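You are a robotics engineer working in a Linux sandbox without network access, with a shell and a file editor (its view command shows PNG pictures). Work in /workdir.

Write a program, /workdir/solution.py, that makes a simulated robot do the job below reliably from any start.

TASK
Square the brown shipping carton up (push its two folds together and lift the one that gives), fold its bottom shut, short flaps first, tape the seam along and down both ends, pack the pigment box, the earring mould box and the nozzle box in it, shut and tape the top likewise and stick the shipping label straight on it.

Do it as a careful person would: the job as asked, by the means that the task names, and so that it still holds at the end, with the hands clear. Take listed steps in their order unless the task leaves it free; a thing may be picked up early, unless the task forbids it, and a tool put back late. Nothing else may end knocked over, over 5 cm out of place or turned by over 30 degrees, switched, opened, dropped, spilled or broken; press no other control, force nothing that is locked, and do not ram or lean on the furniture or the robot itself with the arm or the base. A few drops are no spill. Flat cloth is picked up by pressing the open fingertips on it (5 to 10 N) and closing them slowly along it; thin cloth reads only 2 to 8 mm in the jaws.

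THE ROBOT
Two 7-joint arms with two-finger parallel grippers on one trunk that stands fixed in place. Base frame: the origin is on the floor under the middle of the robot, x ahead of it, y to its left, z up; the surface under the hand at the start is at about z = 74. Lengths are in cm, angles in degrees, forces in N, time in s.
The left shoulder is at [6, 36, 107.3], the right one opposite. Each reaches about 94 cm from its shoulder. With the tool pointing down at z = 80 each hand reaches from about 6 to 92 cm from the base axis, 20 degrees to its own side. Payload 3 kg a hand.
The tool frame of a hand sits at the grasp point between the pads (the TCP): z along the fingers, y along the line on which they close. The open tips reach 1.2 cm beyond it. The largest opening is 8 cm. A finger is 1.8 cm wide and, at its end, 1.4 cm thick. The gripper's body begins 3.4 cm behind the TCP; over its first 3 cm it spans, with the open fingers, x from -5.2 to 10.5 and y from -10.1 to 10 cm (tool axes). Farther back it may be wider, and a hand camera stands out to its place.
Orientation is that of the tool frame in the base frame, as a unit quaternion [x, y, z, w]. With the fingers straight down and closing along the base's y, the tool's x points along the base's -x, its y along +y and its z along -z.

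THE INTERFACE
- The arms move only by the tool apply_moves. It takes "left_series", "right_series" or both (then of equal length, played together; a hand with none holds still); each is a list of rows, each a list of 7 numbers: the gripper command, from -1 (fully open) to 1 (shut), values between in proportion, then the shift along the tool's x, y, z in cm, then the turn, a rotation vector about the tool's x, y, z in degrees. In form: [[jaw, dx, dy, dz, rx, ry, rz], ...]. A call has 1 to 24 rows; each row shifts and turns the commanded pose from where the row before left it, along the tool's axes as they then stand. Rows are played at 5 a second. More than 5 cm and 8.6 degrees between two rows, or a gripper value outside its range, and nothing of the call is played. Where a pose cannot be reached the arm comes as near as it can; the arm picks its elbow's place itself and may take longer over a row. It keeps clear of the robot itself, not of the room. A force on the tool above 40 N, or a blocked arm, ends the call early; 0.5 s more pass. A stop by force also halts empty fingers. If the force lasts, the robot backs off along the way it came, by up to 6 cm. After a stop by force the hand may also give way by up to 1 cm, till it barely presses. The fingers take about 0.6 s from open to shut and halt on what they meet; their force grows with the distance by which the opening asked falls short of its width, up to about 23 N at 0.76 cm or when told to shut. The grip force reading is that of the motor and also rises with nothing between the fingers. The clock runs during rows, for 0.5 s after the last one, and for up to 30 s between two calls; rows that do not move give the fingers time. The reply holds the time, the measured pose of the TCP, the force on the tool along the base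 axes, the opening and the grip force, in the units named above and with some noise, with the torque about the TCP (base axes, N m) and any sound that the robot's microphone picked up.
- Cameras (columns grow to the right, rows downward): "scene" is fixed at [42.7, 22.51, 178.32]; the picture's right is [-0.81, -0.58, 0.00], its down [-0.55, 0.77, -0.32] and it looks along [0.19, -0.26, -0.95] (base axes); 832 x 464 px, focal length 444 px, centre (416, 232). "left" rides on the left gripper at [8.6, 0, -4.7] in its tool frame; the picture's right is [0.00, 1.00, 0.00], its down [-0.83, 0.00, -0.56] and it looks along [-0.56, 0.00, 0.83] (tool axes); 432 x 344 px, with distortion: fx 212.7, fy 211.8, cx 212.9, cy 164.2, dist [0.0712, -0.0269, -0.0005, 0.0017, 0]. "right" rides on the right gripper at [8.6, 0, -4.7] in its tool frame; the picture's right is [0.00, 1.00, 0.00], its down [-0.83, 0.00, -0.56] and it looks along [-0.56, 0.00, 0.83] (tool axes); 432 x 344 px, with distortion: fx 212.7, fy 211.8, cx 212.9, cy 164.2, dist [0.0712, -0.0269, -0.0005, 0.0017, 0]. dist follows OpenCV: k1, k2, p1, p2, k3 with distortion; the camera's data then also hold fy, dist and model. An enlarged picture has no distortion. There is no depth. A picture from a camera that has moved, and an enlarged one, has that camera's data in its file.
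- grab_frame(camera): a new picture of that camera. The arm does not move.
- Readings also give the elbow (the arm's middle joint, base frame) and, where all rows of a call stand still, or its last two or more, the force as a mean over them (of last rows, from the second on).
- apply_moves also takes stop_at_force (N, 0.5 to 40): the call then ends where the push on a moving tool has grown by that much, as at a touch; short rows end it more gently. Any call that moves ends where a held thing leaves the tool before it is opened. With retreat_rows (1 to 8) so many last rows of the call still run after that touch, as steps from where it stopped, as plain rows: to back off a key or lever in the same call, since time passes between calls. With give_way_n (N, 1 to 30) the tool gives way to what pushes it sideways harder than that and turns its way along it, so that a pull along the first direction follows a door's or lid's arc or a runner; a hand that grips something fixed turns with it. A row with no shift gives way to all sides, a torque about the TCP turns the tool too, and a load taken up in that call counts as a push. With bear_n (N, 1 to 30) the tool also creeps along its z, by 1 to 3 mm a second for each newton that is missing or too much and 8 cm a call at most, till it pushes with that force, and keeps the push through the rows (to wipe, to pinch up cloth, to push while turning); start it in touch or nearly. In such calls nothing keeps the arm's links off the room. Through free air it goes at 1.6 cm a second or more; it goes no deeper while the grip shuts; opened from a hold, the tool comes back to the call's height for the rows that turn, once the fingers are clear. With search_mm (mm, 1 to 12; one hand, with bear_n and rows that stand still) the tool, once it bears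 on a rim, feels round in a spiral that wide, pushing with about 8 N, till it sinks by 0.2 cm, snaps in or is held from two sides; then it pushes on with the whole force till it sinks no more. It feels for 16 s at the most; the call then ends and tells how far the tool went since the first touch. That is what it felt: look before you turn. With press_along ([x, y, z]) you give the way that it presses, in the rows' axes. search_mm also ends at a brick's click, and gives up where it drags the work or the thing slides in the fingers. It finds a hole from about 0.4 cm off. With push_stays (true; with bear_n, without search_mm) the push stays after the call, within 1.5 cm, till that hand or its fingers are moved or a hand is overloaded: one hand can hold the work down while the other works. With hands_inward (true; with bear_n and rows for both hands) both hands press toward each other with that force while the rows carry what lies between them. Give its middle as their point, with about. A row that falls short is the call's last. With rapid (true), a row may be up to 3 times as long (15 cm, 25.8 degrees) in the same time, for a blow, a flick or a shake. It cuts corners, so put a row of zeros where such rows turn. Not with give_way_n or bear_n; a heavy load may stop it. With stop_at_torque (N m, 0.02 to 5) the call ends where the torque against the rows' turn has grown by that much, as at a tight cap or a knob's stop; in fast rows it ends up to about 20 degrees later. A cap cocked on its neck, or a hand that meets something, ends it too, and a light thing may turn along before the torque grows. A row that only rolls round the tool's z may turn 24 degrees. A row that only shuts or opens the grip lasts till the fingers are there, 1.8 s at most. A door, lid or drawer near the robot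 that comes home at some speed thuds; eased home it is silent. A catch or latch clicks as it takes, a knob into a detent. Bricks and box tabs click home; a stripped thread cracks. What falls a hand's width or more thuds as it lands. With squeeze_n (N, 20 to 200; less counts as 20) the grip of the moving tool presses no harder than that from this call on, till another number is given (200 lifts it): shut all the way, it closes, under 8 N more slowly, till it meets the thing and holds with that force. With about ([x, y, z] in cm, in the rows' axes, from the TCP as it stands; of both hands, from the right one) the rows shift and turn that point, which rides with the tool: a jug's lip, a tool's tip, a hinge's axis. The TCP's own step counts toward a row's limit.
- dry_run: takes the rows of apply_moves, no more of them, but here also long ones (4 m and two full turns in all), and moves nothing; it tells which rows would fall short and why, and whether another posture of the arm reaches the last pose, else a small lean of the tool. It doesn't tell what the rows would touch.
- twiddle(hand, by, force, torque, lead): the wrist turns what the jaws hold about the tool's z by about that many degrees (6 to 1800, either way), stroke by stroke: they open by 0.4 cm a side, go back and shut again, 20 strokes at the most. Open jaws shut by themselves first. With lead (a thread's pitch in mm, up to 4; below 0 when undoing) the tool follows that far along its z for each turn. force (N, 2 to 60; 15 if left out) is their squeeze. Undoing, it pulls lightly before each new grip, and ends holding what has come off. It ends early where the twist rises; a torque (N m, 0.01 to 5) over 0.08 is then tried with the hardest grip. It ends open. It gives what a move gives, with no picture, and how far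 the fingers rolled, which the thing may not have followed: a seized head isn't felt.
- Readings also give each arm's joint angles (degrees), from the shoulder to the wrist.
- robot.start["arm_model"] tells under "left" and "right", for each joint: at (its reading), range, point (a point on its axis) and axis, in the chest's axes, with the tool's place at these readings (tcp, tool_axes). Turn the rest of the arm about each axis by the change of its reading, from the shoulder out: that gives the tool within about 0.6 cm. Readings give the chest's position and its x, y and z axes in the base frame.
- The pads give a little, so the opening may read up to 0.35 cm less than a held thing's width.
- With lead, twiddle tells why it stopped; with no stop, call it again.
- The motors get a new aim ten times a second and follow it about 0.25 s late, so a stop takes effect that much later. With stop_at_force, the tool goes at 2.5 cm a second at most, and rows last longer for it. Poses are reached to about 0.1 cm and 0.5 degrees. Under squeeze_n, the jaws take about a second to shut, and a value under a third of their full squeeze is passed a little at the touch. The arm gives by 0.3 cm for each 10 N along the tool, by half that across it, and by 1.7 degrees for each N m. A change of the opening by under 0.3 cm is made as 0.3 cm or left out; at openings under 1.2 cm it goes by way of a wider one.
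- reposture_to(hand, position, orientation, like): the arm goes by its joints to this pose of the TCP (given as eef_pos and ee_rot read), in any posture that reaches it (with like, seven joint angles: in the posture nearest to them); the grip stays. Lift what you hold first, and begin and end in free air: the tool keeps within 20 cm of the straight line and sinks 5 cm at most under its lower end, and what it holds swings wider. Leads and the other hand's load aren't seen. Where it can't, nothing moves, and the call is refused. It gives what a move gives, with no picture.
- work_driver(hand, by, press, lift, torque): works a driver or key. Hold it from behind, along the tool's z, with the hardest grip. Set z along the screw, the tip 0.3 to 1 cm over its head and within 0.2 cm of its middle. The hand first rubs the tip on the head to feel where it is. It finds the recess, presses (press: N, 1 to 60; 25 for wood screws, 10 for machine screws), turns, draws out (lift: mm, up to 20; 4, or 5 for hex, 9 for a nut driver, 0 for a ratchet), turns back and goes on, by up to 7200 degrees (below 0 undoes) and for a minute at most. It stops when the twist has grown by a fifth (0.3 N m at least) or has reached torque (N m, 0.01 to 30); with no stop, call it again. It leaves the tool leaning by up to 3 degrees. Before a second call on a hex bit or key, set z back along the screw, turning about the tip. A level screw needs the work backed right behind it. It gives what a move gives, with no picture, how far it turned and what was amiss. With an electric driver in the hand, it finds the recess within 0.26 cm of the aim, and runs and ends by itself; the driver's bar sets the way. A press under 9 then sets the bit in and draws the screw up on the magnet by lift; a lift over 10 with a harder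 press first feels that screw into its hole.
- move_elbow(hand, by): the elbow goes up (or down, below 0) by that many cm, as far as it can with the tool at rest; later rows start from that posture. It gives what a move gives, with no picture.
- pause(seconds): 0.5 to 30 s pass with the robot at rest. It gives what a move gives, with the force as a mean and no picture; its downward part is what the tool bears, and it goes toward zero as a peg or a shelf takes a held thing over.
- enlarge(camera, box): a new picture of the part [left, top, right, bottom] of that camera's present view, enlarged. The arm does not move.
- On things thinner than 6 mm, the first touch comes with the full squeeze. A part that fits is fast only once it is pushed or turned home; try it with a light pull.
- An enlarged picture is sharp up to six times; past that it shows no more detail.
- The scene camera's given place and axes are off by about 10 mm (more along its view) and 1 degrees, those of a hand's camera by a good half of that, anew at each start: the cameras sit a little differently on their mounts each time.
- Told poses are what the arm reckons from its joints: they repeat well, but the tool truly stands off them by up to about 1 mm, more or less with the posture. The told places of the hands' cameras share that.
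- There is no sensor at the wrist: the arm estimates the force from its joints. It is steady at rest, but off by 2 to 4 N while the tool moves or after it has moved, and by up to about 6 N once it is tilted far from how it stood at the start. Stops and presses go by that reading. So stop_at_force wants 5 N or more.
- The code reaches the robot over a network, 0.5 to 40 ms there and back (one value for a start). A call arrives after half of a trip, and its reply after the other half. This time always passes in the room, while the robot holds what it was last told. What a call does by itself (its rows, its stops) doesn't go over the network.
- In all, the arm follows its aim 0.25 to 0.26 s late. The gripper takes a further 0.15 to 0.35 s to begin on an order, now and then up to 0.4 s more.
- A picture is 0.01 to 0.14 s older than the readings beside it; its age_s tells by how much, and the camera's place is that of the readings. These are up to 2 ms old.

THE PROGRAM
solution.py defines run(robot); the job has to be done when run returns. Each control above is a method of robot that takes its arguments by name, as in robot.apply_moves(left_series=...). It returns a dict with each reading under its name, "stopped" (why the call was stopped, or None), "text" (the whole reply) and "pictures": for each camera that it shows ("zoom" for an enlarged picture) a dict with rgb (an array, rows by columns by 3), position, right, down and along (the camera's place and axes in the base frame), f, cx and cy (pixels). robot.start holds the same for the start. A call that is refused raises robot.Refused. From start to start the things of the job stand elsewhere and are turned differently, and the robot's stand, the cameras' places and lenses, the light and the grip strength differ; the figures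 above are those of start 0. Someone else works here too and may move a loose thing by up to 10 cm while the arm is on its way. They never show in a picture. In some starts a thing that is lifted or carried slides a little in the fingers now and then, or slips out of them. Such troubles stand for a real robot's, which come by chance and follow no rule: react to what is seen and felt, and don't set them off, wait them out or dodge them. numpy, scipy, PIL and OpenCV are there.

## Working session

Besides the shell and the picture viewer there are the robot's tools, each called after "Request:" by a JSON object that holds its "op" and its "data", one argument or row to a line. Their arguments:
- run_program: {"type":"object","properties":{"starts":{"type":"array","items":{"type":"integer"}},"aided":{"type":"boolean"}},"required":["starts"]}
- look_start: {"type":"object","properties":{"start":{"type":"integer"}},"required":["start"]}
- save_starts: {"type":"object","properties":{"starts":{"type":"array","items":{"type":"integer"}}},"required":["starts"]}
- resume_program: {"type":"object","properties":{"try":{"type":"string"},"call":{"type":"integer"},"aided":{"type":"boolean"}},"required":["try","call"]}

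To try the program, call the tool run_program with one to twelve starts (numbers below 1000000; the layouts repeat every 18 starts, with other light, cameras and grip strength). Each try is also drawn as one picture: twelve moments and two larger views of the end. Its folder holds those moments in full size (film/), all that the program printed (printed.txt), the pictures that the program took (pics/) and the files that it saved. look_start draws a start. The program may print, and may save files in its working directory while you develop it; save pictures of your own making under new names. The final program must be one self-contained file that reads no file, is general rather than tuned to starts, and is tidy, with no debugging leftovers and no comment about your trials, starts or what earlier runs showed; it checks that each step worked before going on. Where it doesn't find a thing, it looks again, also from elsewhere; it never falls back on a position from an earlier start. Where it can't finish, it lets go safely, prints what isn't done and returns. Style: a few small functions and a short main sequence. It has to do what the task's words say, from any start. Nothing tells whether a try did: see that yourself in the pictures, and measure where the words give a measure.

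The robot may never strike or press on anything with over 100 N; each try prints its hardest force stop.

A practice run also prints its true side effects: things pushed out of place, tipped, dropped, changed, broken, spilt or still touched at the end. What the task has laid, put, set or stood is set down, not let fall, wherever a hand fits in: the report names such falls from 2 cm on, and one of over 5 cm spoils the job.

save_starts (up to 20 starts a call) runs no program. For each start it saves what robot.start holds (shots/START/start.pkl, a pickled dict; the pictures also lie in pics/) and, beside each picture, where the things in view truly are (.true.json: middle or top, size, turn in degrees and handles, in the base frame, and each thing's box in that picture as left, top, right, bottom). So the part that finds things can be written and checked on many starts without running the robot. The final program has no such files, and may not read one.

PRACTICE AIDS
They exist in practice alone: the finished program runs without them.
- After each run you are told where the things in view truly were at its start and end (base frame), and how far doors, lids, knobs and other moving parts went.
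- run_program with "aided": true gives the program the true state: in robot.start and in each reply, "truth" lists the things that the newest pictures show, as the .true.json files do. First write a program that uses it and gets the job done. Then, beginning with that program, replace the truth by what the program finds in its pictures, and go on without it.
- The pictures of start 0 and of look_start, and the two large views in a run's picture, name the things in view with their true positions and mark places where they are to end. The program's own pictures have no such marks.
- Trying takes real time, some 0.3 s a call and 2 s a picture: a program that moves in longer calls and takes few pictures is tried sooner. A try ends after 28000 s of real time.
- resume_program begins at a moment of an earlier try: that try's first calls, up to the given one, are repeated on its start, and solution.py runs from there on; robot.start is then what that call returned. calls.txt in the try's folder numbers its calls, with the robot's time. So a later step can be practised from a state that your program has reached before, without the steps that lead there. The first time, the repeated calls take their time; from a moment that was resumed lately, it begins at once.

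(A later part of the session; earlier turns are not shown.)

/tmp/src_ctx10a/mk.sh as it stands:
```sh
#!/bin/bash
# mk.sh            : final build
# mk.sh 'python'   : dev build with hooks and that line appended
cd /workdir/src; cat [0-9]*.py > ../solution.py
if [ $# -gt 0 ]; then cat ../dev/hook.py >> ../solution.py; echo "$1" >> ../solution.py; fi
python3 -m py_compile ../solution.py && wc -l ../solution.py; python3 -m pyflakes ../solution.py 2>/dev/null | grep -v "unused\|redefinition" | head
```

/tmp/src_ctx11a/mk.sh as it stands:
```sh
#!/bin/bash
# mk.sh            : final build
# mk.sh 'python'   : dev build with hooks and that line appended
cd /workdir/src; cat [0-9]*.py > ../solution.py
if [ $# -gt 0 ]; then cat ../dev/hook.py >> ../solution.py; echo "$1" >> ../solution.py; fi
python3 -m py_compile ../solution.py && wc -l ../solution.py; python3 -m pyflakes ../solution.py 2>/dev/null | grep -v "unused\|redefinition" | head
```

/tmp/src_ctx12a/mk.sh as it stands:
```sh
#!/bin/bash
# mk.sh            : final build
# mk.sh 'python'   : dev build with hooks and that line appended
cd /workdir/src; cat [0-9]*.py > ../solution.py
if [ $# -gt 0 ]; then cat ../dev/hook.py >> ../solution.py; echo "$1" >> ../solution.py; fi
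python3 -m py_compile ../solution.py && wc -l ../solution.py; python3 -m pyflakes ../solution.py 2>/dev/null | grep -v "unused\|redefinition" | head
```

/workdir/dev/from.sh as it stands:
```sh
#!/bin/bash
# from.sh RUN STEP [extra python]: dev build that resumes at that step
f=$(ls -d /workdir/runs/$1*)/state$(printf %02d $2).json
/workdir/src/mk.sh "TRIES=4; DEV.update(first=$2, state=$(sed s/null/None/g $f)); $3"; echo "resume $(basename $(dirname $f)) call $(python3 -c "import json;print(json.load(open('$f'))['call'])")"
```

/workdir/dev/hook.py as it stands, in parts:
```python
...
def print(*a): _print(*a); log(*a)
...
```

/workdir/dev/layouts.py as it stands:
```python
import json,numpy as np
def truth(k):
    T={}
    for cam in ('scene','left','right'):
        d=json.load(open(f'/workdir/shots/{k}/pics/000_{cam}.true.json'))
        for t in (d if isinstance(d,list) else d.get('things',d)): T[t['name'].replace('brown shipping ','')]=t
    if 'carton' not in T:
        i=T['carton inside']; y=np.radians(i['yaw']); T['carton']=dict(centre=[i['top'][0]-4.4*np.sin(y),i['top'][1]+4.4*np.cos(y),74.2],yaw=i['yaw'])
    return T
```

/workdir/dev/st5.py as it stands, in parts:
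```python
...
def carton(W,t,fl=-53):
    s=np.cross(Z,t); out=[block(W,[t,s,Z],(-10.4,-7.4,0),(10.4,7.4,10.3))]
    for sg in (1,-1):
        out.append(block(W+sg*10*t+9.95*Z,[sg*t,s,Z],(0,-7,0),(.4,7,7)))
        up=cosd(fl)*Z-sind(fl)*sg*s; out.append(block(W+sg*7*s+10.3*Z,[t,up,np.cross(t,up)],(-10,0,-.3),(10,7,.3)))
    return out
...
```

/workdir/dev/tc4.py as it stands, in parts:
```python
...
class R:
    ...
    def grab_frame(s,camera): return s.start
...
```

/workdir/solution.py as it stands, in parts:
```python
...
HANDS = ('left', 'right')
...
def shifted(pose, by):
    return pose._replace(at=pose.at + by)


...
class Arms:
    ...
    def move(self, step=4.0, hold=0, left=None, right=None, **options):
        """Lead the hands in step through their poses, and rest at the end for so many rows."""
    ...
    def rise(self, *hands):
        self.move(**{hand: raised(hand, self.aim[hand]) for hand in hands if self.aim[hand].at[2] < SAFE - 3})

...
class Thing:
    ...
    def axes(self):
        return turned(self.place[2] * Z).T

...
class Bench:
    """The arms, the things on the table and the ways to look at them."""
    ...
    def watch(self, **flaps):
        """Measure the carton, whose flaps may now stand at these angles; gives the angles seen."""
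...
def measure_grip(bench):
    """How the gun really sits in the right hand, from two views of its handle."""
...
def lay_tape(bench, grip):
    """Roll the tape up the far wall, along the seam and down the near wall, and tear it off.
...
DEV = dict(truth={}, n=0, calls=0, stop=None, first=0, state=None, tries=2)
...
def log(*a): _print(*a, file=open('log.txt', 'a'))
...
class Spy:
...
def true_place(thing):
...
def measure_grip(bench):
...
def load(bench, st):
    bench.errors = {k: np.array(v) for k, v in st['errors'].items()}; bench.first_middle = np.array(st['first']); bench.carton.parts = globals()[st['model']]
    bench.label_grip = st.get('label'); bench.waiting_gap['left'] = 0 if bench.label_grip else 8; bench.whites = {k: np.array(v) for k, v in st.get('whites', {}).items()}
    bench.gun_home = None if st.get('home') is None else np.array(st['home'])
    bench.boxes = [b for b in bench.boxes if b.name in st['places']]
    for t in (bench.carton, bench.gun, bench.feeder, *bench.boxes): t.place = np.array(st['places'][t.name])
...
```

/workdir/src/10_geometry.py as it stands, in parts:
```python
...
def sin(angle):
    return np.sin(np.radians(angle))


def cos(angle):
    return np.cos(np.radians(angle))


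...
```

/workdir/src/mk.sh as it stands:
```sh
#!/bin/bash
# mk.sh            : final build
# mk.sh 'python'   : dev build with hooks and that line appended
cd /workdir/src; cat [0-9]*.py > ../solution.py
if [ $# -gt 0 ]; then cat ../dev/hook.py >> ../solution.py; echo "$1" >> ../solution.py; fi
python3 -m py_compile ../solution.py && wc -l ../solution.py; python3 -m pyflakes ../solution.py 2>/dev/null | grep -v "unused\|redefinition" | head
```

```bash
cd /workdir; grep -n "" runs/086_start1/log.txt | sed -n '/== 21/,$p' | cut -c1-170 | head -30; awk '$1>=560 && $1<=592' runs/086_start1/joints.txt; echo; awk '$1>=255 && $1<=266' runs/086_start1/joints.txt; sed -n 1222,1230p solution.py
```

```text
188:== 21 take the label call 566 t 1007
189:  L71 label f q0.73 [43 33 12] err [ 0.7  -0.1  -0.35] 
190:  L72 label q1.00 [39 33 12] err [ 0.1  -0.11  0.28] 
191:   . 572 take_label:1207 l[-6 -2  4]
192:   . 573 grip:256 l[ 0  0 11]
193:  L73 label q0.28 [39 33 12] err [  3.8  -19.51  11.28] 
194:== 22 stick the label on call 578 t 1027
195:  L74 carton q0.96 [ 45 -25  43  90  89  83  89  86] err [ 0.01 -0.02 -0.28] 
196:Trying to stick the label on: it found no way there; nothing moved
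197:  L75 carton q0.96 [ 45 -25  43  90  90  83  89  87] err [ 0.01 -0.01 -0.29] 
198:  L76 carton q0.97 [ 45 -25  43  90  90  83  89  88] err [ 0.02 -0.02 -0.3 ] 
199:Trying to stick the label on: it found no way there; nothing moved
200:  L77 carton q0.96 [ 45 -25  43  90  90  84  89  89] err [-0.   -0.03 -0.27] 
201:  L78 carton q0.97 [ 45 -25  43  90  90  84  89  91] err [-0.   -0.02 -0.26] 
202:Trying to stick the label on: it found no way there; nothing moved
203:FAILED stick the label on
563 travel:265 -25 -46 -5 157 -4 68 -27 | -7 -49 -21 157 -17 70 -16 |
564 reposture:271 -31 -46 0 157 0 68 -31 | -7 -49 -21 157 -17 70 -16 |
565 reposture:271 -31 -45 0 157 0 68 -31 | -31 -46 0 157 0 68 -31 |
568 reposture:271 1 -18 27 146 -54 79 -5 | -31 -46 0 157 0 68 -31 |
569 take_label:1204 5 -9 33 158 -51 75 16 | -31 -46 0 157 0 68 -31 |
571 take_label:1206 7 16 32 155 -62 76 40 | -31 -46 0 157 0 68 -31 |
572 take_label:1207 5 15 30 153 -64 76 36 | -31 -46 0 157 0 68 -31 |
573 grip:256 6 15 30 153 -64 77 36 | -31 -46 0 157 0 68 -31 |
574 take_label:1209 5 -8 31 157 -53 76 16 | -31 -46 0 157 0 68 -31 |
575 take_label:1209 5 -11 31 156 -52 77 12 | -31 -46 0 157 0 68 -31 |
576 take_label:1210 6 -16 29 155 -50 78 5 | -31 -46 0 157 0 68 -31 |
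577 reposture:271 -31 -45 0 157 0 68 -31 | -31 -46 0 157 0 68 -31 |
579 travel:265 13 -8 25 120 16 60 -60 | -2 -22 -19 130 5 75 -113 |
580 reposture:271 18 -8 20 120 14 60 -59 | -2 -22 -19 130 5 75 -113 |
581 reposture:271 18 -8 20 120 14 60 -59 | 31 -32 -47 130 -11 76 -99 |
585 stick_label:1227 18 -8 20 120 15 60 -59 | 43 19 -62 97 24 89 -156 |
586 <lambda>:1255 18 -9 19 118 14 63 -59 | 41 19 -62 93 24 92 -156 |
587 travel:265 -25 -45 -5 157 -4 68 -27 | 2 -53 -29 157 -24 73 -8 |
588 reposture:271 -31 -45 0 157 0 68 -31 | 2 -53 -29 157 -24 73 -8 |
589 reposture:271 -31 -45 0 157 0 68 -31 | -31 -46 0 157 0 68 -31 |
590 travel:265 14 -9 24 120 16 60 -60 | -2 -21 -19 130 5 75 -113 |
591 reposture:271 19 -8 18 120 15 60 -59 | -2 -21 -19 130 5 75 -113 |
592 reposture:271 19 -8 19 120 15 60 -59 | 31 -32 -47 130 -11 76 -98 |

255 lay_tape:1054 -87 -23 149 126 32 4 -12 | -70 -9 35 151 29 113 -38 |
256 lay_tape:1054 -87 -23 149 126 32 4 -12 | -69 -11 36 150 31 114 -33 |
257 lay_tape:1054 -87 -23 149 126 32 4 -12 | -71 -13 40 149 32 115 -29 |
258 lay_tape:1056 -87 -23 149 126 32 4 -12 | -71 -22 36 145 29 127 -20 |
259 lay_gun_down:983 -87 -23 149 126 32 4 -12 | -70 -28 32 138 30 140 -17 |
260 rise:260 -55 -9 113 124 6 21 6 | -70 -28 32 138 30 140 -17 |
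261 travel:265 -111 70 136 161 -42 72 37 | -72 -29 33 138 30 141 -18 |
262 reposture:271 -31 -46 0 157 0 68 -31 | -72 -29 33 138 30 141 -18 |
263 lay_gun_down:985 -31 -46 0 157 0 68 -31 | -49 -83 107 119 86 54 19 |
264 lay_gun_down:986 -31 -46 0 157 0 68 -31 | -50 -81 111 118 85 50 19 |
265 grip:256 -31 -46 0 157 0 68 -31 | -50 -81 111 118 85 49 19 |
266 rise:260 -31 -46 0 157 0 68 -31 | -43 -67 78 116 58 73 22 |

    def presser(ahead, up, back=0):
        axes = leaning(heading(carton.place[2] - 90 + 55 * way), 28)
        return touching(label_spot(carton, way, ahead, up), axes, 8, TIP + [0.9, 4.7 * way, back])
    bench.watch()
    arms.move(right=viewpoint(rim(carton), -carton.axes[1], 45, 40))
    bend_left_wrist(arms, giver(-1.6, 22, 35))
    arms.move(hold=1, left=giver(-1.6, 8, 35))
    bench.confirm(carton, 'right', 'scene')
```

```bash
cd /workdir; for r in 1 17 10; do sed -n '/== 1 sq/,/== 2 st/p' runs/086_start$r/log.txt | cut -c1-170; done; awk '$1>=36 && $1<=46' runs/086_start17/joints.txt; ls runs/086_start17; sed -n 40,46p runs/086_start17/calls.txt | cut -c1-200
```

```text
== 1 square the carton up call 34 t 43
  L8 carton q0.76 [ 36 -17 -73   2] err [-0.05  0.04  0.13] BW=178
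   . 40 square_up:711 l[-8 14  5] r[  4 -15   0]
   . 41 square_up:712 l[-6 12  4] r[  5 -13   1]
   . 42 square_up:713 l[-3  6  6] r[ 3 -7  2]
  L9 carton q1.00 [ 39 -27 -73  25] err [-0.09  0.02  0.04] BW=155 LW=25 RW=25
Trying to square the carton up: the carton is not square
  L10 carton q1.00 [ 39 -27 -73  25] err [-0.1   0.02  0.03] BW=155 LW=25 RW=25
  L11 carton q0.86 [ 39 -27 -73  26] err [-0.11 -0.05 -0.27] BW=155 LW=25 RW=25
   . 71 square_up:711 l[-5  9  2] r[ 1 -9  3]
   . 72 square_up:712 l[-5  8  2] r[ 1 -9  3]
   . 73 square_up:713 l[-1  5  4] r[-2 -7 17]
   . 74 square_up:713 r[-2 -4 13]
   . 75 square_up:714 r[-2 -1 12]
   . 76 square_up:715 r[ 0 -4  8]
   . 77 square_up:716 r[-2 -3 16]
  L12 carton q0.95 [ 39 -27 -73  92] err [-0.05 -0.08 -0.05] 
== 2 stand it up call 86 t 149
== 1 square the carton up call 33 t 42
  L8 carton q0.94 [ 44   3 -83   2] err [-0.01 -0.15  0.22] BW=178
   . 39 square_up:711 l[-2 14  3] r[  2 -15   1]
   . 40 square_up:712 l[-4 13  3] r[  2 -14   1]
   . 41 square_up:713 l[-3  4  5] r[ 0 -6  2]
   . 42 square_up:713 l[-2  5 -2] r[-2 -4  9]
   . 43 square_up:714 l[-3  4  2] r[-5 -3 12] stopped in row 2 (right hand): the force on the tool passed its limit at 40 N (the readings are from after the stop); the co
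Trying to square the carton up: a move was stopped: stopped in row 2 (right hand): the force on the tool passed its limit at 40 N (the readings are from after the stop); 
  L9 carton q0.95 [ 45  -8 -82  43] err [ 0.08 -0.06  0.62] BW=137 LW=43 RW=43
  L10 carton q0.94 [ 45  -8 -82  43] err [ 0.01 -0.02  0.79] BW=137 LW=43 RW=43
   . 60 square_up:711 l[-3  5  0] r[ 0 -6  5]
   . 61 square_up:712 l[-3  5  0] r[ 0 -6  5]
   . 62 square_up:713 r[-2 -2  7]
   . 63 square_up:714 r[-2 -1  6]
   . 65 square_up:716 r[ 0 -2  5]
  L11 carton q0.96 [ 45  -7 -82  91] err [ 0.08 -0.1   0.01] 
== 2 stand it up call 74 t 120
== 1 square the carton up call 34 t 43
  L8 carton q0.84 [ 52 -30 -55   2] err [0.09 0.1  0.39] BW=178
   . 41 square_up:711 l[-9 16  6] r[ 11 -11   0]
   . 42 square_up:712 l[-8 15  5] r[  7 -10   3]
   . 43 square_up:713 l[-3  5  1] r[-1 -4  7]
   . 44 square_up:713 r[2 0 9]
   . 45 square_up:714 r[ 0  3 10]
   . 46 square_up:715 r[3 1 3]
   . 47 square_up:716 r[ 0  1 10]
  L9 carton q0.98 [ 56 -35 -55  91] err [0.12 0.17 0.46] 
== 2 stand it up call 56 t 92
38 square_up:710 15 24 12 150 3 2 -59 | -6 24 24 146 30 9 -21 |
39 square_up:711 18 24 11 149 3 3 -57 | -3 24 23 146 29 9 -18 |
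40 square_up:712 18 24 11 149 3 3 -57 | -3 18 23 147 29 13 -16 |
41 square_up:713 18 30 19 139 5 1 -54 | -4 0 24 149 5 29 8 |
42 square_up:713 13 29 21 143 5 0 -56 | 0 2 27 146 -2 31 22 |
43 square_up:714 12 29 22 143 4 0 -56 | 0 1 27 146 -1 32 21 |
44 <lambda>:1255 10 25 24 145 5 2 -56 | 0 -1 28 145 0 35 20 |
45 rise:260 -2 -20 36 138 28 52 -66 | 1 -17 24 136 8 59 14 |
46 travel:265 -42 -46 10 157 7 68 -38 | -19 -46 -10 157 -8 68 -24 |
L001.jpg
L002.jpg
L003.jpg
L004.jpg
L005.jpg
L006.jpg
L007.jpg
L008.jpg
L009.jpg
L010.jpg
L011.jpg
L012.jpg
L013.jpg
L014.jpg
L015.jpg
L016.jpg
L017.jpg
L018.jpg
L019.jpg
L020.jpg
L021.jpg
L022.jpg
L023.jpg
L024.jpg
L025.jpg
L026.jpg
L027.jpg
L028.jpg
L029.jpg
L030.jpg
L031.jpg
L032.jpg
L033.jpg
L034.jpg
L035.jpg
L036.jpg
L037.jpg
L038.jpg
L039.jpg
calls.txt
film
film.png
joints.txt
log.txt
pics
printed.txt
solution.py
state01.json
state02.json
state03.json
state04.json
state05.json
state06.json
state07.json
state08.json
40 57.8 s apply_moves
41 63.1 s apply_moves
42 65.9 s apply_moves
43 66.7 s apply_moves
44 67.6 s apply_moves
45 69.7 s apply_moves
46 73.0 s apply_moves
```

```bash
cd /workdir/dev; python3 - <<'EOF'
from layouts import truth
import numpy as np
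for k in range(18):
    T = truth(k); c = T['carton']; y = np.radians(c['yaw']); m = np.array(c['centre'][:2]) + 7*np.array([np.cos(y), np.sin(y)])
    l = T.get('leaflet'); bx = max(T[n]['centre'][0] for n in T if n.endswith(' box'))
    g = T['red tape gun']
    print(k, m.round(), 'leaflet', l and (np.round(l['centre'][:2]), l['yaw'], l.get('size')), 'dx', l and round(l['centre'][0]-m[0]), 'far box', round(bx), 'gun', np.round(g['centre'][:2]), g['yaw'])
EOF
```

```text
0 [61. -9.] leaflet None dx None far box 82 gun [64. 21.] 4.0
1 [ 38. -24.] leaflet (array([ 79., -16.]), -91.0, [42.0, 19.3, 26.5]) dx 41 far box 62 gun [44. 12.] -4.0
2 [ 52. -14.] leaflet None dx None far box 74 gun [61. 18.] -5.0
3 [ 64. -30.] leaflet None dx None far box 83 gun [69. 11.] -7.0
4 [ 60. -22.] leaflet None dx None far box 85 gun [68. 18.] -4.0
5 [ 63. -23.] leaflet None dx None far box 86 gun [74. 11.] -7.0
6 [ 66. -31.] leaflet None dx None far box 93 gun [80.  5.] 4.0
7 [ 56. -13.] leaflet None dx None far box 78 gun [60. 19.] 1.0
8 [ 57. -20.] leaflet None dx None far box 79 gun [62. 11.] 4.0
9 [ 56. -22.] leaflet None dx None far box 81 gun [63. 15.] 0.0
10 [ 56. -36.] leaflet None dx None far box 75 gun [57. 11.] -2.0
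11 [ 56. -18.] leaflet None dx None far box 79 gun [62. 16.] 8.0
12 [ 52. -18.] leaflet None dx None far box 78 gun [60. 15.] -8.0
13 [ 57. -27.] leaflet None dx None far box 79 gun [64. 13.] -2.0
14 [ 61. -28.] leaflet None dx None far box 86 gun [69.  7.] 11.0
15 [ 51. -10.] leaflet None dx None far box 75 gun [65. 18.] -4.0
16 [ 59. -27.] leaflet None dx None far box 82 gun [66.  7.] 3.0
17 [45. -4.] leaflet (array([88., -3.]), -85.0, [42.0, 19.3, 26.5]) dx 44 far box 69 gun [59. 26.] -5.0
```

View /workdir/runs/086_start1/film.png

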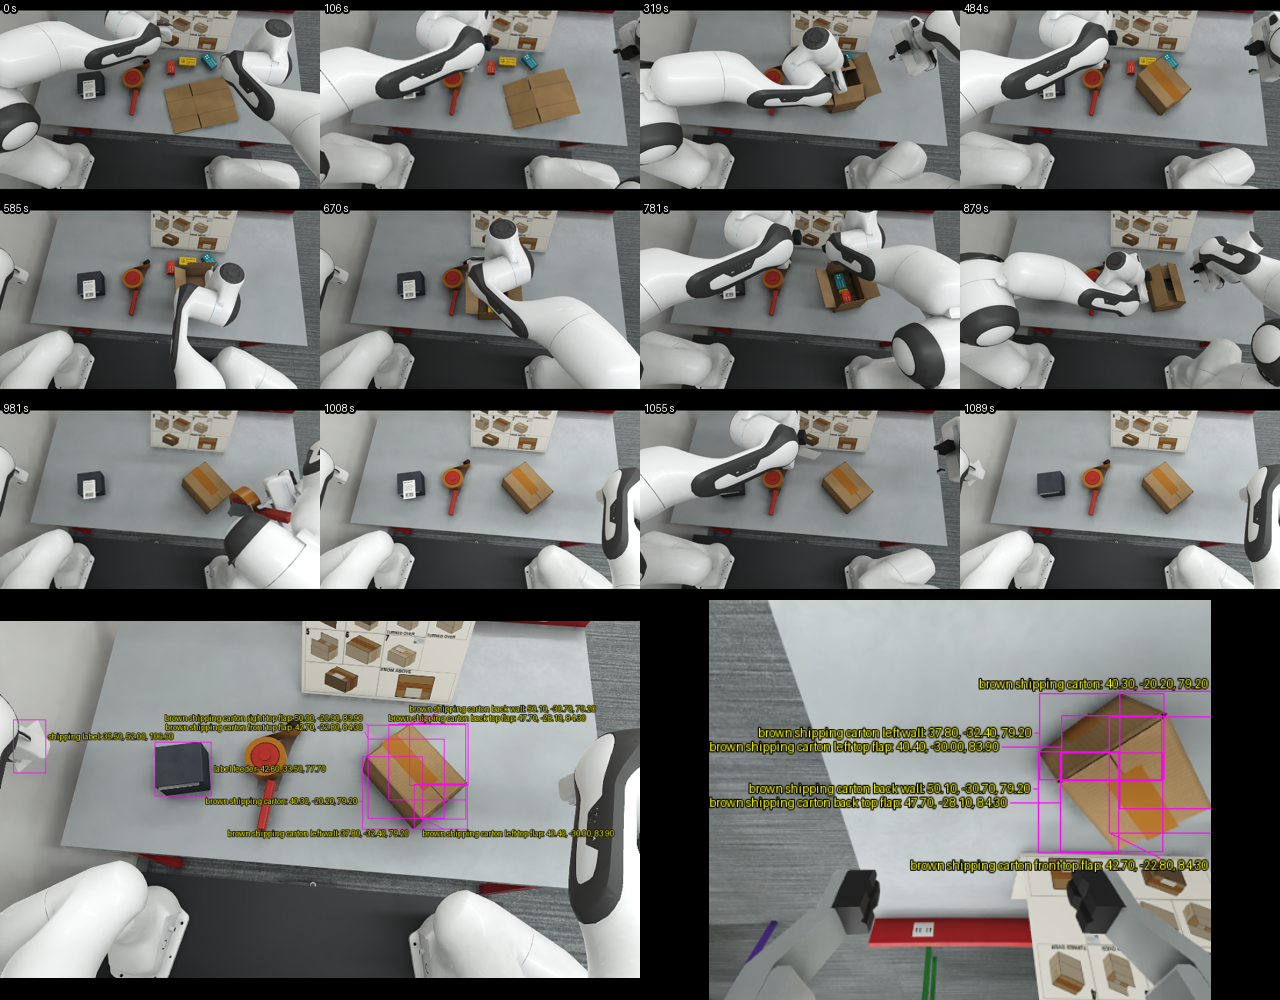

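```bash
cd /workdir/runs/086_start1; ls pics | tail -12; python3 - <<'EOF'
import cv2, glob, numpy as np
fs = sorted(glob.glob('pics/*.png')+glob.glob('pics/*.jpg'))[-3:]
ims=[]
for f in fs:
    im = cv2.imread(f)
    if im.shape[1]>500: im = im[60:60+240, 470:470+300]; im=cv2.resize(im,(600,480),interpolation=cv2.INTER_CUBIC)
    else: im=cv2.resize(im[30:270,70:370],(600,480),interpolation=cv2.INTER_CUBIC)
    ims.append(im)
cv2.imwrite('/tmp/a.png', np.hstack(ims))
EOF
```

```text
645_left.json
645_left.png
646_right.json
646_right.png
647_scene.json
647_scene.png
651_left.json
651_left.png
652_right.json
652_right.png
653_scene.json
653_scene.png
```

View /tmp/a.png

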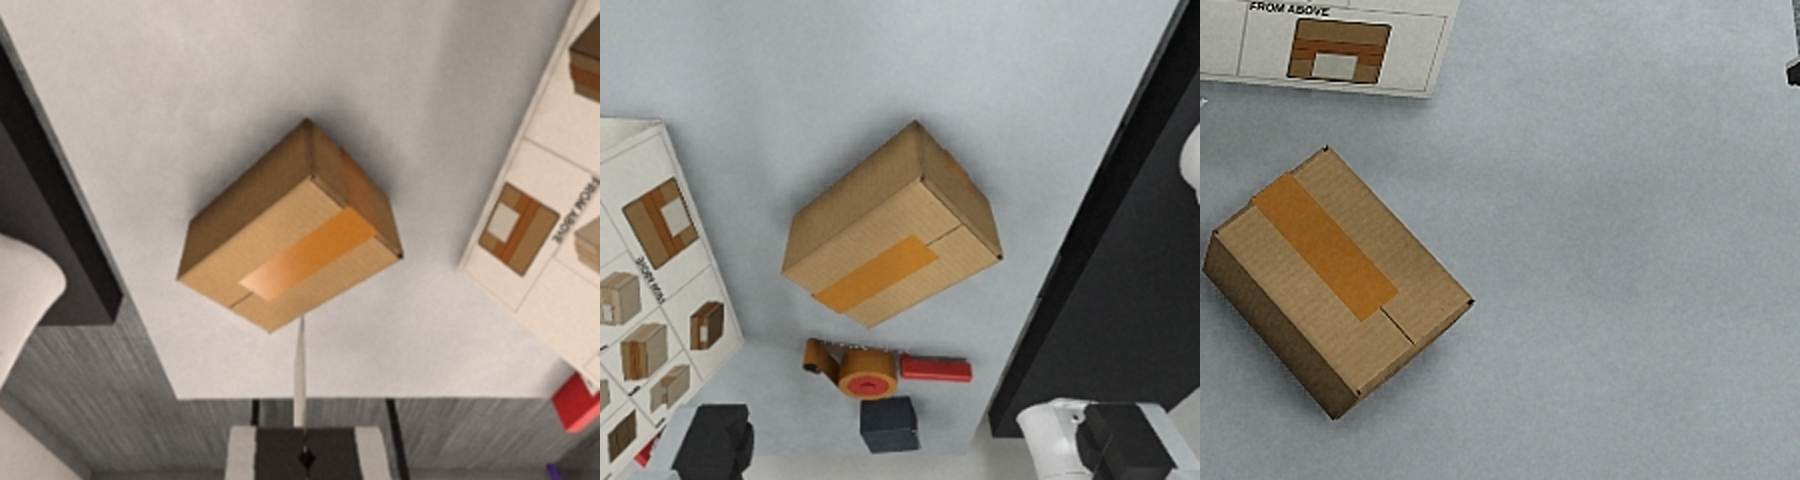

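```bash
cd /workdir/runs/085_start3; sed -n '/== 19/,/== 20/p' log.txt | cut -c1-130;  python3 - <<'EOF'
import cv2, glob, numpy as np
fs = sorted(glob.glob('pics/*_right.png'))
print(fs[-8:])
ims=[cv2.resize(cv2.imread(f)[40:240,90:350],(520,400),interpolation=cv2.INTER_CUBIC) for f in fs[-8:]]
cv2.imwrite('/tmp/a.png', np.vstack([np.hstack(ims[:4]),np.hstack(ims[4:])]))
EOF
```

```text
== 19 tape the top call 457 t 826
  L59 tape gu q1.00 [69 11 -7] err [ 0.24 -0.   -0.02] 
  L60 tape gu q0.95 [69 11 -7] err [ 0.08  0.   -0.07] 
  L61 grip q0.69 roller [-17.54  -3.28   5.54] true [-17.47  -3.31   5.69]
     roller 473 [14.11  0.07  8.04] F [ 1.4 -2.9 -8.5]
  L62 carton q0.91 [ 61 -17  17  92  44  81  49  82] err [ 0.26 -0.02 -0.73] BTF=43 FTF=51 RTF=87
     roller 476 [13.54  0.15 -4.24] F [ 2.7 -3.4 -8.9]
     roller 477 [13.56  0.17 -4.24] F [ 0.4 -3.2 -8. ]
     roller 478 [13.57  0.14 -4.23] F [ 0.8 -3.  -7.8]
     roller 479 [11.3  -0.04 -4.22] F [ 5.2 -3.5 -8.1]
     roller 480 [11.18 -0.07 -0.96] F [ 4.7 -4.  -9.1]
     roller 481 [6.22 0.04 1.22] F [ 3.  -3.5  4. ]
     roller 482 [6.19 0.08 1.22] F [ 2.6 -3.7  4.4]
     roller 483 [6.28 0.04 1.24] F [ 3.2 -2.5  6.5]
     roller 484 [6.28 0.07 1.24] F [ 3.4 -2.5  5.3]
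   . 485 lay_tape:1036  heard: rip, rip, rip
     roller 485 [-5.8   0.05  0.89] F [ 3.3 -4.8 -0.1]
     roller 486 [-9.56  0.07  1.  ] F [ 2.5 -4.8 -4.7]
     roller 487 [-12.39  -0.01  -1.51] F [ 1.3 -4.7 -8.5]
     roller 488 [-11.31   0.09  -1.73] F [-3.3 -4.9 -5.9]
   . 489 lay_tape:1040  heard: snap
     roller 489 [-11.04   0.06  -3.91] F [-3.1 -5.  -7.1]
   . 491 rise:258 r[ 2 -3 -8]
   . 492 travel:263 r[ 3 -1 -7]
   . 493 reposture:269 r[ 3 -3 -7]
Trying to tape the top: the tape tore too soon
   . 501 travel:263 l[2 4 0]
  L63 carton q0.90 [ 62 -18  23  90  74  84  64  85] err [ 0.29 -0.   -0.26] 
  L64 tape gu q1.00 [70 11 -8] err [ 0.26  0.04 -0.09] 
  L65 tape gu q0.93 [69 11 -8] err [ 0.04  0.01 -0.24] 
  L66 grip q0.71 roller [-17.49  -3.28   5.52] true [-17.5   -3.3    5.64]
     roller 522 [13.97 -0.16  8.05] F [ 0.8 -2.8 -8.8]
  L67 carton q0.96 [ 62 -18  22  93  85  86  81  85] err [ 0.34  0.   -1.07] 
     roller 525 [13.34 -0.1  -4.27] F [-0.3 -4.8 -8.5]
     roller 526 [13.34 -0.08 -4.24] F [ 0.1 -3.7 -8. ]
     roller 527 [13.35 -0.08 -4.25] F [ 1.  -3.5 -8.8]
     roller 528 [11.33 -0.05 -4.24] F [ 4.8 -3.6 -8.4]
     roller 529 [11.25 -0.05 -0.95] F [ 3.1 -4.5 -9.1]
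     roller 530 [6.42 0.14 1.24] F [ 2.  -3.9  4.2]
     roller 531 [6.4  0.15 1.24] F [ 1.9 -3.8  4.8]
     roller 532 [6.38 0.1  1.24] F [ 3.1 -3.7  4.8]
     roller 533 [6.41 0.06 1.24] F [ 3.  -4.6  4.3]
   . 534 lay_tape:1036  heard: rip, rip, rip, rip
     roller 534 [-5.81  0.02  0.77] F [ 2.8 -3.3 -3.1]
     roller 535 [-9.71  0.11  0.77] F [ 2.5 -3.2 -4.9]
     roller 536 [-12.34   0.09  -1.57] F [ 2.1 -2.9 -7.8]
     roller 537 [-11.28   0.15  -1.81] F [-5.  -5.  -5.3]
     roller 538 [-11.04   0.2   -4.08] F [-2.9 -4.6 -4.9]
   . 539 lay_tape:1044  heard: snap, rip
     roller 539 [-11.02   0.19  -4.89] F [-3.4 -4.9 -4.5]
     roller 540 [-10.93   0.17  -4.82] F [-2.2 -4.8 -7.7]
     roller 541 [-10.84   0.14  -4.84] F [-1.8 -3.3 -8.8]
   . 542 lay_tape:1044  heard: snap
     roller 542 [-10.88   0.14  -4.75] F [-3.  -5.4 -8. ]
     roller 543 [-15.9    0.15  -0.08] F [ 1.  -4.1 -7.9]
   . 545 rise:258 r[ 3 -2 -8]
   . 546 travel:263 r[ 2 -3 -9]
   . 547 reposture:269 r[ 1 -4 -9]
  L68 carton q0.93 [ 62 -18  23  90  83  89  85  89] err [ 0.34  0.03 -0.19] 
== 20 put the tape gun back call 557 t 1038
['pics/467_right.png', 'pics/471_right.png', 'pics/486_right.png', 'pics/493_right.png', 'pics/536_right.png', 'pics/543_right.png', 'pics/588_right.png', 'pics/606_right.png']
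```

View /tmp/a.png

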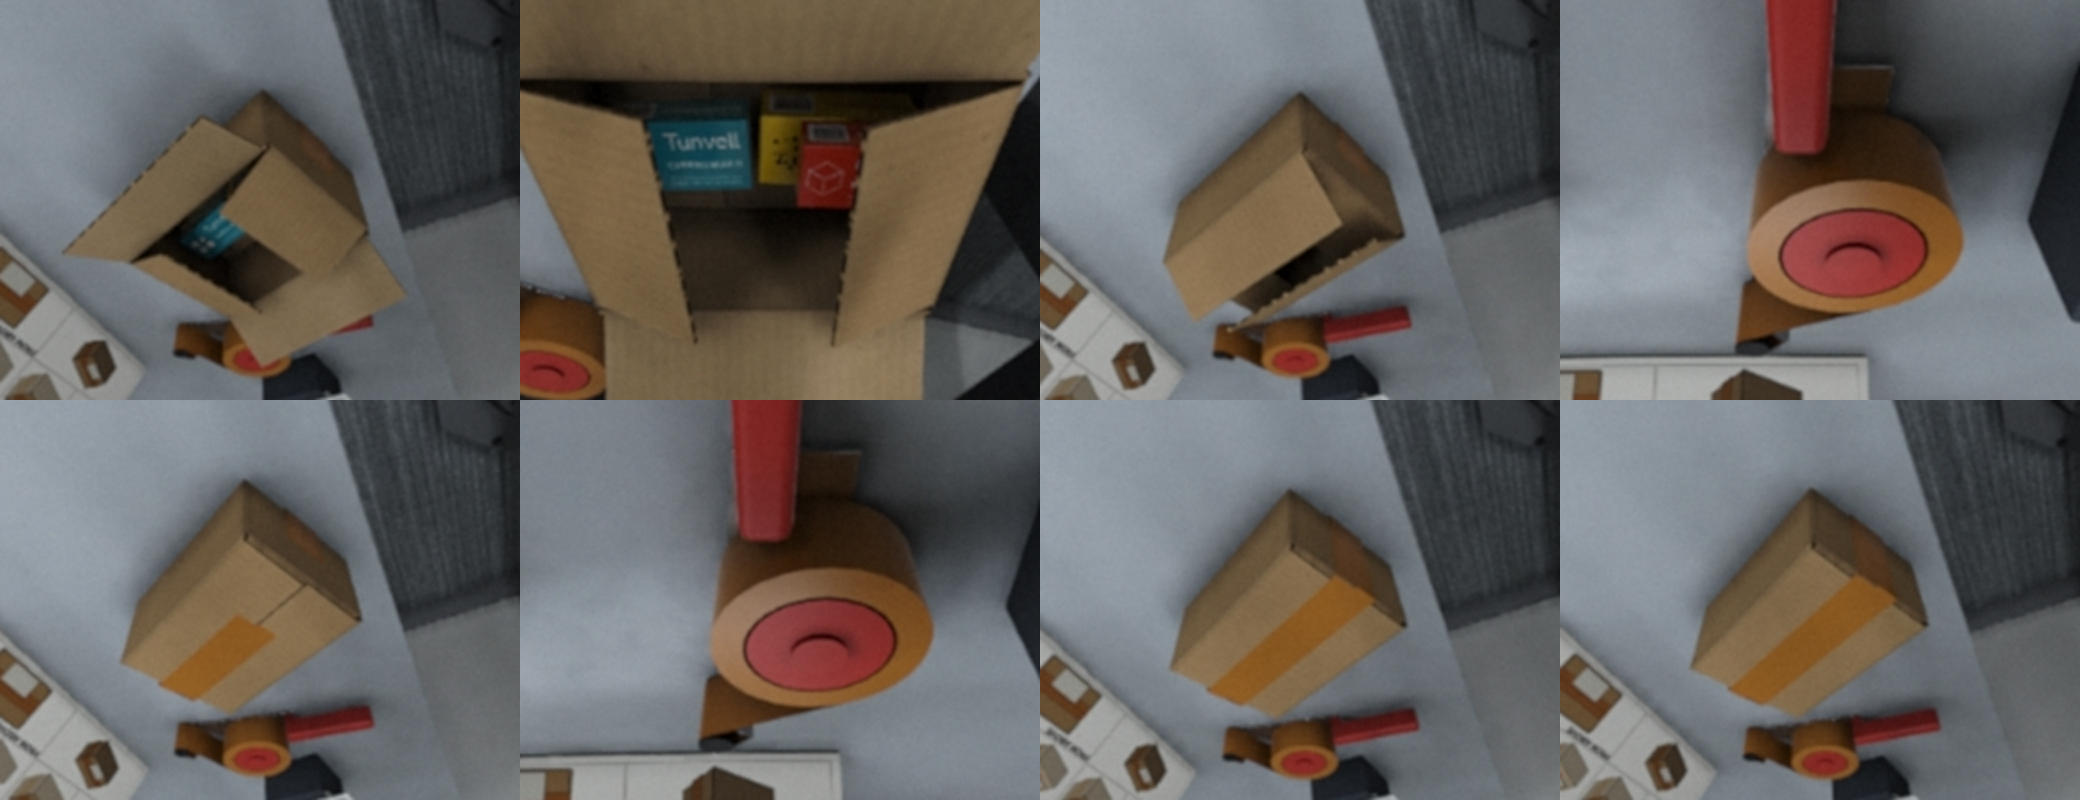

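```bash
cd /workdir; cat > dev/x2.py <<'EOF'

def run(robot):
    bench = Bench(Spy(robot)); load(bench, DEV['state']); arms, carton = bench.arms, bench.carton
    carton.place[:3] = 44.9, -24.8, 38.5
    far = carton.axes[0]; shots = []
    def shot(tag):
        r = arms.readings
        log(tag, 'F', np.round(carton.axes @ r['right_ft_force'], 1), 'L', np.round(carton.axes @ r['left_ft_force'], 1), 'gap %.2f' % r['right_finger_gap'], *re.findall('heard: (.*)', r['text']))
        g = robot.grab_frame(camera='left'); shots.append(g['pictures']['left']['rgb'][..., ::-1].copy()); cv2.putText(shots[-1], tag, (5, 20), 0, .7, (0, 0, 255), 2)
        log('      ', ' '.join(f"{''.join(w[0] for w in t['name'].split()[3:]).upper()}={t['now']:.1f}" if 'now' in t else f"{t['name'][:9]}{np.round(t['centre'], 2)}{t['yaw']}" for t in g['truth'] if 'carton' in t['name'] or 'gun' in t['name']))
    shot('start')
    EXP(arms, far, shot)
    while len(shots) % 4: shots.append(shots[0] * 0)
    cv2.imwrite('shots.jpg', np.vstack([np.hstack(shots[i:i + 4]) for i in range(0, len(shots), 4)]))
EOF
dev/from.sh 086_start1 19; cat dev/x2.py >> solution.py; cat >> solution.py <<'EOF'
def EXP(arms, far, shot):
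    arms.move(1, 2, right=shifted(arms.aim['right'], -15.7 * far)); shot('end')
EOF
sed -n 536,543p runs/086_start1/calls.txt; grep -n "^5[34][0-9] " runs/086_start1/joints.txt | cut -c1-30 | tr '\n' ' '; grep -c . runs/086_start1/calls.txt; grep "L6[6-9]" runs/086_start1/log.txt
```

```text
resume  call 
536 940.6 s apply_moves
537 944.5 s apply_moves
538 945.4 s apply_moves
539 948.9 s apply_moves
540 951.0 s apply_moves
541 955.1 s apply_moves
542 959.0 s apply_moves
543 963.3 s apply_moves
344:531 lay_tape:1031 -44 -32  345:532 lay_tape:1033 -80 -44  346:533 lay_tape:1034 -82 -51  347:534 lay_tape:1036 -82 -51  348:535 lay_tape:1037 -82 -51  349:536 lay_tape:1038 -82 -51  350:537 lay_tape:1040 -82 -51  351:538 lay_tape:1042 -82 -49  352:539 lay_tape:1043 -101 -27 353:540 lay_tape:1044 -97 -34  354:541 lay_tape:1045 -97 -34  355:542 lay_tape:1046 -97 -34  356:543 lay_tape:1047 -97 -34  357:544 lay_tape:1049 -97 -34  358:545 lay_tape:1050 -97 -34  359:546 lay_tape:1054 -97 -34  360:547 lay_tape:1054 -97 -34  361:548 lay_tape:1056 -97 -34  362:549 lay_gun_down:983 -97 - 624
  L66 tape gu q0.98 [44 12 -5] err [-0.11  0.19  0.1 ] 
  L67 grip q0.71 roller [-17.71  -3.28   5.62] true [-17.64  -3.32   5.92]
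  L68 carton q0.90 [ 45 -25  38  91  50  81  48  84] err [-0.05 -0.01 -0.92] BTF=49 FTF=49 LTF=87 RTF=87
  L69 carton q0.96 [ 45 -25  43  89  77  83  79  85] err [-0.03 -0.04 -0.3 ] sed: read error on /workdir/runs/086_start1: Is a directory
  File "../solution.py", line 1397
    TRIES=4; DEV.update(first=19, state=); 
                                  ^^^^^^
SyntaxError: expected argument value expression
basename: extra operand ‘/workdir/runs/086_start17’
Try 'basename --help' for more information.
  File "<string>", line 1
    import json;print(json.load(open('/workdir/runs/086_start1
                                     ^
SyntaxError: unterminated string literal (detected at line 1)
```

```bash
cd /workdir; sed -i 's|runs/$1\*)|runs/$1* \| head -1)|' dev/from.sh; dev/from.sh 086_start1 19; cat dev/x2.py >> solution.py; cat >> solution.py <<'EOF'
def EXP(arms, far, shot):
    for i in range(7):
        arms.move(1, 2, right=shifted(arms.aim['right'], -15.7 / 7 * far)); shot('x%.1f' % (6 - 15.7 / 7 * (i + 1)))
EOF
```

```text
1397 ../solution.py
resume 086_start1 call 498
```

Request:
{"op": "resume_program", "data": {
  "try": "086_start1",
  "call": 540,
  "aided": true
}}

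```text
start 1: the program crashed; ended at 952 s after 1 calls; force stops 0; side effects: po carton is still touched; po carton front top is still touched; po gun is still touched; picture: runs/087_start1/film.png
truly, at the start (base frame, cm): pigment box middle [60.6, -15.7, 75.7], turned -90.0 degrees; brown shipping carton inside top [31.6, -18.5, 81.3], turned -73.0 degrees; earring mould box middle [62.2, -27.9, 75.5], turned -140.0 degrees; nozzle box middle [56.8, -7.1, 75.4], turned -175.0 degrees; shipping label middle [39.1, 32.7, 81.5], turned -78.0 degrees; brown shipping carton back wall middle [40.1, -30.5, 75.1], turned to 178.0 degrees (shut 90.0, open 0.0); brown shipping carton back top flap middle [48.3, -27.9, 75.1], turned to 0.0 degrees (shut 90.0, open 0.0); red tape gun middle [44.1, 11.6, 76.9], turned -4.0 degrees; brown shipping carton back bottom flap middle [31.8, -33.1, 75.1], turned to 0.0 degrees (shut 90.0, open 0.0); brown shipping carton front top flap middle [44.1, -14.6, 74.2], turned to 0.0 degrees (shut 90.0, open 0.0); brown shipping carton left top flap middle [42.8, -11.8, 74.8], turned to 0.0 degrees (shut 90.0, open 0.0); brown shipping carton left wall middle [35.0, -14.3, 74.8], turned to 2.0 degrees (shut 90.0, open 0.0); brown shipping carton front bottom flap middle [27.6, -19.8, 74.2], turned to 0.0 degrees (shut 90.0, open 0.0); brown shipping carton left bottom flap middle [27.1, -16.8, 74.8], turned to 0.0 degrees (shut 90.0, open 0.0); leaflet middle [79.0, -15.9, 87.3], turned -91.0 degrees; label feeder middle [42.6, 33.5, 77.7], turned -78.0 degrees
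truly, at the end (base frame, cm): brown shipping carton middle [40.8, -19.6, 79.2], turned 43.0 degrees; shipping label middle [39.1, 32.7, 81.5], turned -78.0 degrees; brown shipping carton front top flap middle [43.3, -22.3, 84.3], turned to 90.3 degrees (shut 90.0, open 0.0); red tape gun middle [51.9, -19.0, 100.7], turned 39.0 degrees; brown shipping carton left top flap middle [40.9, -29.4, 83.9], turned to 90.0 degrees (shut 90.0, open 0.0); brown shipping carton right top flap middle [50.6, -20.4, 83.9], turned to 90.0 degrees (shut 90.0, open 0.0); brown shipping carton back top flap middle [48.2, -27.6, 84.3], turned to 90.2 degrees (shut 90.0, open 0.0); brown shipping carton front bottom flap middle [43.3, -22.3, 74.2], turned to 90.0 degrees (shut 90.0, open 0.0); brown shipping carton left wall middle [38.2, -31.8, 79.2], turned to 89.9 degrees (shut 90.0, open 0.0); brown shipping carton right wall middle [53.2, -18.0, 79.2], turned to 89.9 degrees (shut 90.0, open 0.0); brown shipping carton back wall middle [50.6, -30.2, 79.2], turned to 90.1 degrees (shut 90.0, open 0.0); leaflet middle [79.0, -15.9, 87.3], turned -91.0 degrees
truly, parts that move: brown shipping carton back wall turns from 90 (shut) to 0 (open) degrees: 178 at the start, 45 to 178 on the way, 90.1 at the end; brown shipping carton back top flap turns from 90 (shut) to 0 (open) degrees: 0 at the start, -95.6 to 91 on the way, 90.2 at the end; brown shipping carton back bottom flap turns from 90 (shut) to 0 (open) degrees: 0 at the start, -95.1 to 90.8 on the way, 90 at the end; brown shipping carton front top flap turns from 90 (shut) to 0 (open) degrees: 0 at the start, -95.9 to 90.3 on the way, 90.3 at the end; brown shipping carton left top flap turns from 90 (shut) to 0 (open)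 degrees: 0 at the start, 0 to 109.7 on the way, 90 at the end; brown shipping carton left wall turns from 90 (shut) to 0 (open) degrees: 2 at the start, 2 to 135 on the way, 89.9 at the end; brown shipping carton front bottom flap turns from 90 (shut) to 0 (open) degrees: 0 at the start, -95.9 to 90.4 on the way, 90 at the end; brown shipping carton left bottom flap turns from 90 (shut) to 0 (open) degrees: 0 at the start, 0 to 111.7 on the way, 89.7 at the end
Traceback (most recent call last):
  File "solution.py", line 1408, in run
    shot('start')
    ~~~~^^^^^^^^^
  File "solution.py", line 1407, in shot
    log('      ', ' '.join(f"{''.join(w[0] for w in t['name'].split()[3:]).upper()}={t['now']:.1f}" if 'now' in t else f"{t['name'][:9]}{np.round(t['centre'], 2)}{t['yaw']}" for t in g['truth'] if 'carton' in t['name'] or 'gun' in t['name']))
                  ~~~~~~~~^^^^^^^^^^^^^^^^^^^^^^^^^^^^^^^^^^^^^^^^^^^^^^^^^^^^^^^^^^^^^^^^^^^^^^^^^^^^^^^^^^^^^^^^^^^^^^^^^^^^^^^^^^^^^^^^^^^^^^^^^^^^^^^^^^^^^^^^^^^^^^^^^^^^^^^^^^^^^^^^^^^^^^^^^^^^^^^^^^^^^^^^^^^^^^^^^^^^^^^^^^^^^^^^^^^^^^^
  File "solution.py", line 1407, in <genexpr>
    log('      ', ' '.join(f"{''.join(w[0] for w in t['name'].split()[3:]).upper()}={t['now']:.1f}" if 'now' in t else f"{t['name'][:9]}{np.round(t['centre'], 2)}{t['yaw']}" for t in g['truth'] if 'carton' in t['name'] or 'gun' in t['name']))
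                                                                                                                                                  ~^^^^^^^^^^
KeyError: 'centre'
```

```bash
cd /workdir; cat > dev/x2.py <<'EOF'

def spy_truth(bench, robot):
    """after each move log the carton's true place in the believed frame"""
    old = bench.arms.play
    def play(paths, options):
        n = old(paths, options); g = robot.grab_frame(camera='scene'); DEV['calls'] += 0
        for t in g['truth']: DEV['truth'][t['name'].replace('brown shipping ', '')] = t
        c = bench.carton; t = true_place(c) if any(t['name'].endswith('carton') for t in g['truth']) else None; r = bench.arms.readings
        log('      true', None if t is None else np.r_[(c.axes[:2, :2] @ (t[:2] - c.place[:2])), (t[2] - c.place[2] + 45) % 90 - 45], 'L', np.round(c.axes @ r['left_ft_force'], 1)); return n
    bench.arms.play = play
def run(robot):
    bench = Bench(Spy(robot)); load(bench, DEV['state']); arms, carton = bench.arms, bench.carton; DEV['bench'] = bench
    carton.place[:3] = 44.9, -24.8, 38.5; bench.gun_home = bench.gun.place.copy()
    for h in HANDS: arms.aim[h] = arms.aim[h]._replace(gap=0 if h == 'right' else 8)
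    grip = measure_grip(bench); spy_truth(bench, robot)
    lay_tape(bench, grip)
    log('done'); arms.rise('left', 'right'); bench.watch()
EOF
dev/from.sh 086_start1 19; cat dev/x2.py >> solution.py; grep "^52[0-9] " runs/086_start1/joints.txt | cut -c1-25 | tr '\n' ' '
```

```text
1397 ../solution.py
resume 086_start1 call 498
520 take_gun:976 -31 -46  521 grip:256 -31 -46 0 15 522 rise:260 -31 -46 0 15 523 tape_seam:1065 -31 -4 524 measure_grip:998 13 - 526 measure_grip:998 -5 - 528 lay_tape:1029 -44 -33 
```

Request:
{"op": "resume_program", "data": {
  "try": "086_start1",
  "call": 523,
  "aided": true
}}

```text
start 1: the program ran to its end; ended at 988 s after 57 calls; force stops 0; side effects: po gun is still touched; picture: runs/088_start1/film.png
truly, at the start (base frame, cm): pigment box middle [60.6, -15.7, 75.7], turned -90.0 degrees; brown shipping carton inside top [31.6, -18.5, 81.3], turned -73.0 degrees; earring mould box middle [62.2, -27.9, 75.5], turned -140.0 degrees; nozzle box middle [56.8, -7.1, 75.4], turned -175.0 degrees; shipping label middle [39.1, 32.7, 81.5], turned -78.0 degrees; brown shipping carton back wall middle [40.1, -30.5, 75.1], turned to 178.0 degrees (shut 90.0, open 0.0); brown shipping carton back top flap middle [48.3, -27.9, 75.1], turned to 0.0 degrees (shut 90.0, open 0.0); red tape gun middle [44.1, 11.6, 76.9], turned -4.0 degrees; brown shipping carton back bottom flap middle [31.8, -33.1, 75.1], turned to 0.0 degrees (shut 90.0, open 0.0); brown shipping carton front top flap middle [44.1, -14.6, 74.2], turned to 0.0 degrees (shut 90.0, open 0.0); brown shipping carton left top flap middle [42.8, -11.8, 74.8], turned to 0.0 degrees (shut 90.0, open 0.0); brown shipping carton left wall middle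 [35.0, -14.3, 74.8], turned to 2.0 degrees (shut 90.0, open 0.0); brown shipping carton front bottom flap middle [27.6, -19.8, 74.2], turned to 0.0 degrees (shut 90.0, open 0.0); brown shipping carton left bottom flap middle [27.1, -16.8, 74.8], turned to 0.0 degrees (shut 90.0, open 0.0); leaflet middle [79.0, -15.9, 87.3], turned -91.0 degrees; label feeder middle [42.6, 33.5, 77.7], turned -78.0 degrees
truly, at the end (base frame, cm): brown shipping carton middle [40.9, -19.6, 79.2], turned 43.0 degrees; shipping label middle [39.1, 32.7, 81.5], turned -78.0 degrees; red tape gun middle [44.2, -45.4, 113.0], turned 90.0 degrees; brown shipping carton left top flap middle [40.8, -29.4, 83.9], turned to 90.0 degrees (shut 90.0, open 0.0); brown shipping carton back top flap middle [48.2, -27.6, 84.3], turned to 90.3 degrees (shut 90.0, open 0.0); brown shipping carton right top flap middle [50.6, -20.4, 83.9], turned to 90.0 degrees (shut 90.0, open 0.0); brown shipping carton front top flap middle [43.3, -22.2, 84.3], turned to 90.3 degrees (shut 90.0, open 0.0); brown shipping carton left wall middle [38.2, -31.8, 79.2], turned to 89.8 degrees (shut 90.0, open 0.0); brown shipping carton back wall middle [50.6, -30.2, 79.2], turned to 90.2 degrees (shut 90.0, open 0.0); brown shipping carton right wall middle [53.2, -18.0, 79.2], turned to 89.9 degrees (shut 90.0, open 0.0)
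truly, parts that move: brown shipping carton back wall turns from 90 (shut) to 0 (open) degrees: 178 at the start, 45 to 178 on the way, 90.2 at the end; brown shipping carton back top flap turns from 90 (shut) to 0 (open) degrees: 0 at the start, -95.6 to 91 on the way, 90.3 at the end; brown shipping carton back bottom flap turns from 90 (shut) to 0 (open) degrees: 0 at the start, -95.1 to 90.8 on the way, 90 at the end; brown shipping carton front top flap turns from 90 (shut) to 0 (open) degrees: 0 at the start, -95.9 to 90.3 on the way, 90.3 at the end; brown shipping carton left top flap turns from 90 (shut) to 0 (open) degrees: 0 at the start, 0 to 109.7 on the way, 90 at the end; brown shipping carton left wall turns from 90 (shut) to 0 (open) degrees: 2 at the start, 2 to 135 on the way, 89.8 at the end; brown shipping carton front bottom flap turns from 90 (shut) to 0 (open) degrees: 0 at the start, -95.9 to 90.4 on the way, 90 at the end; brown shipping carton left bottom flap turns from 90 (shut) to 0 (open) degrees: 0 at the start, 0 to 111.7 on the way, 89.7 at the end
```

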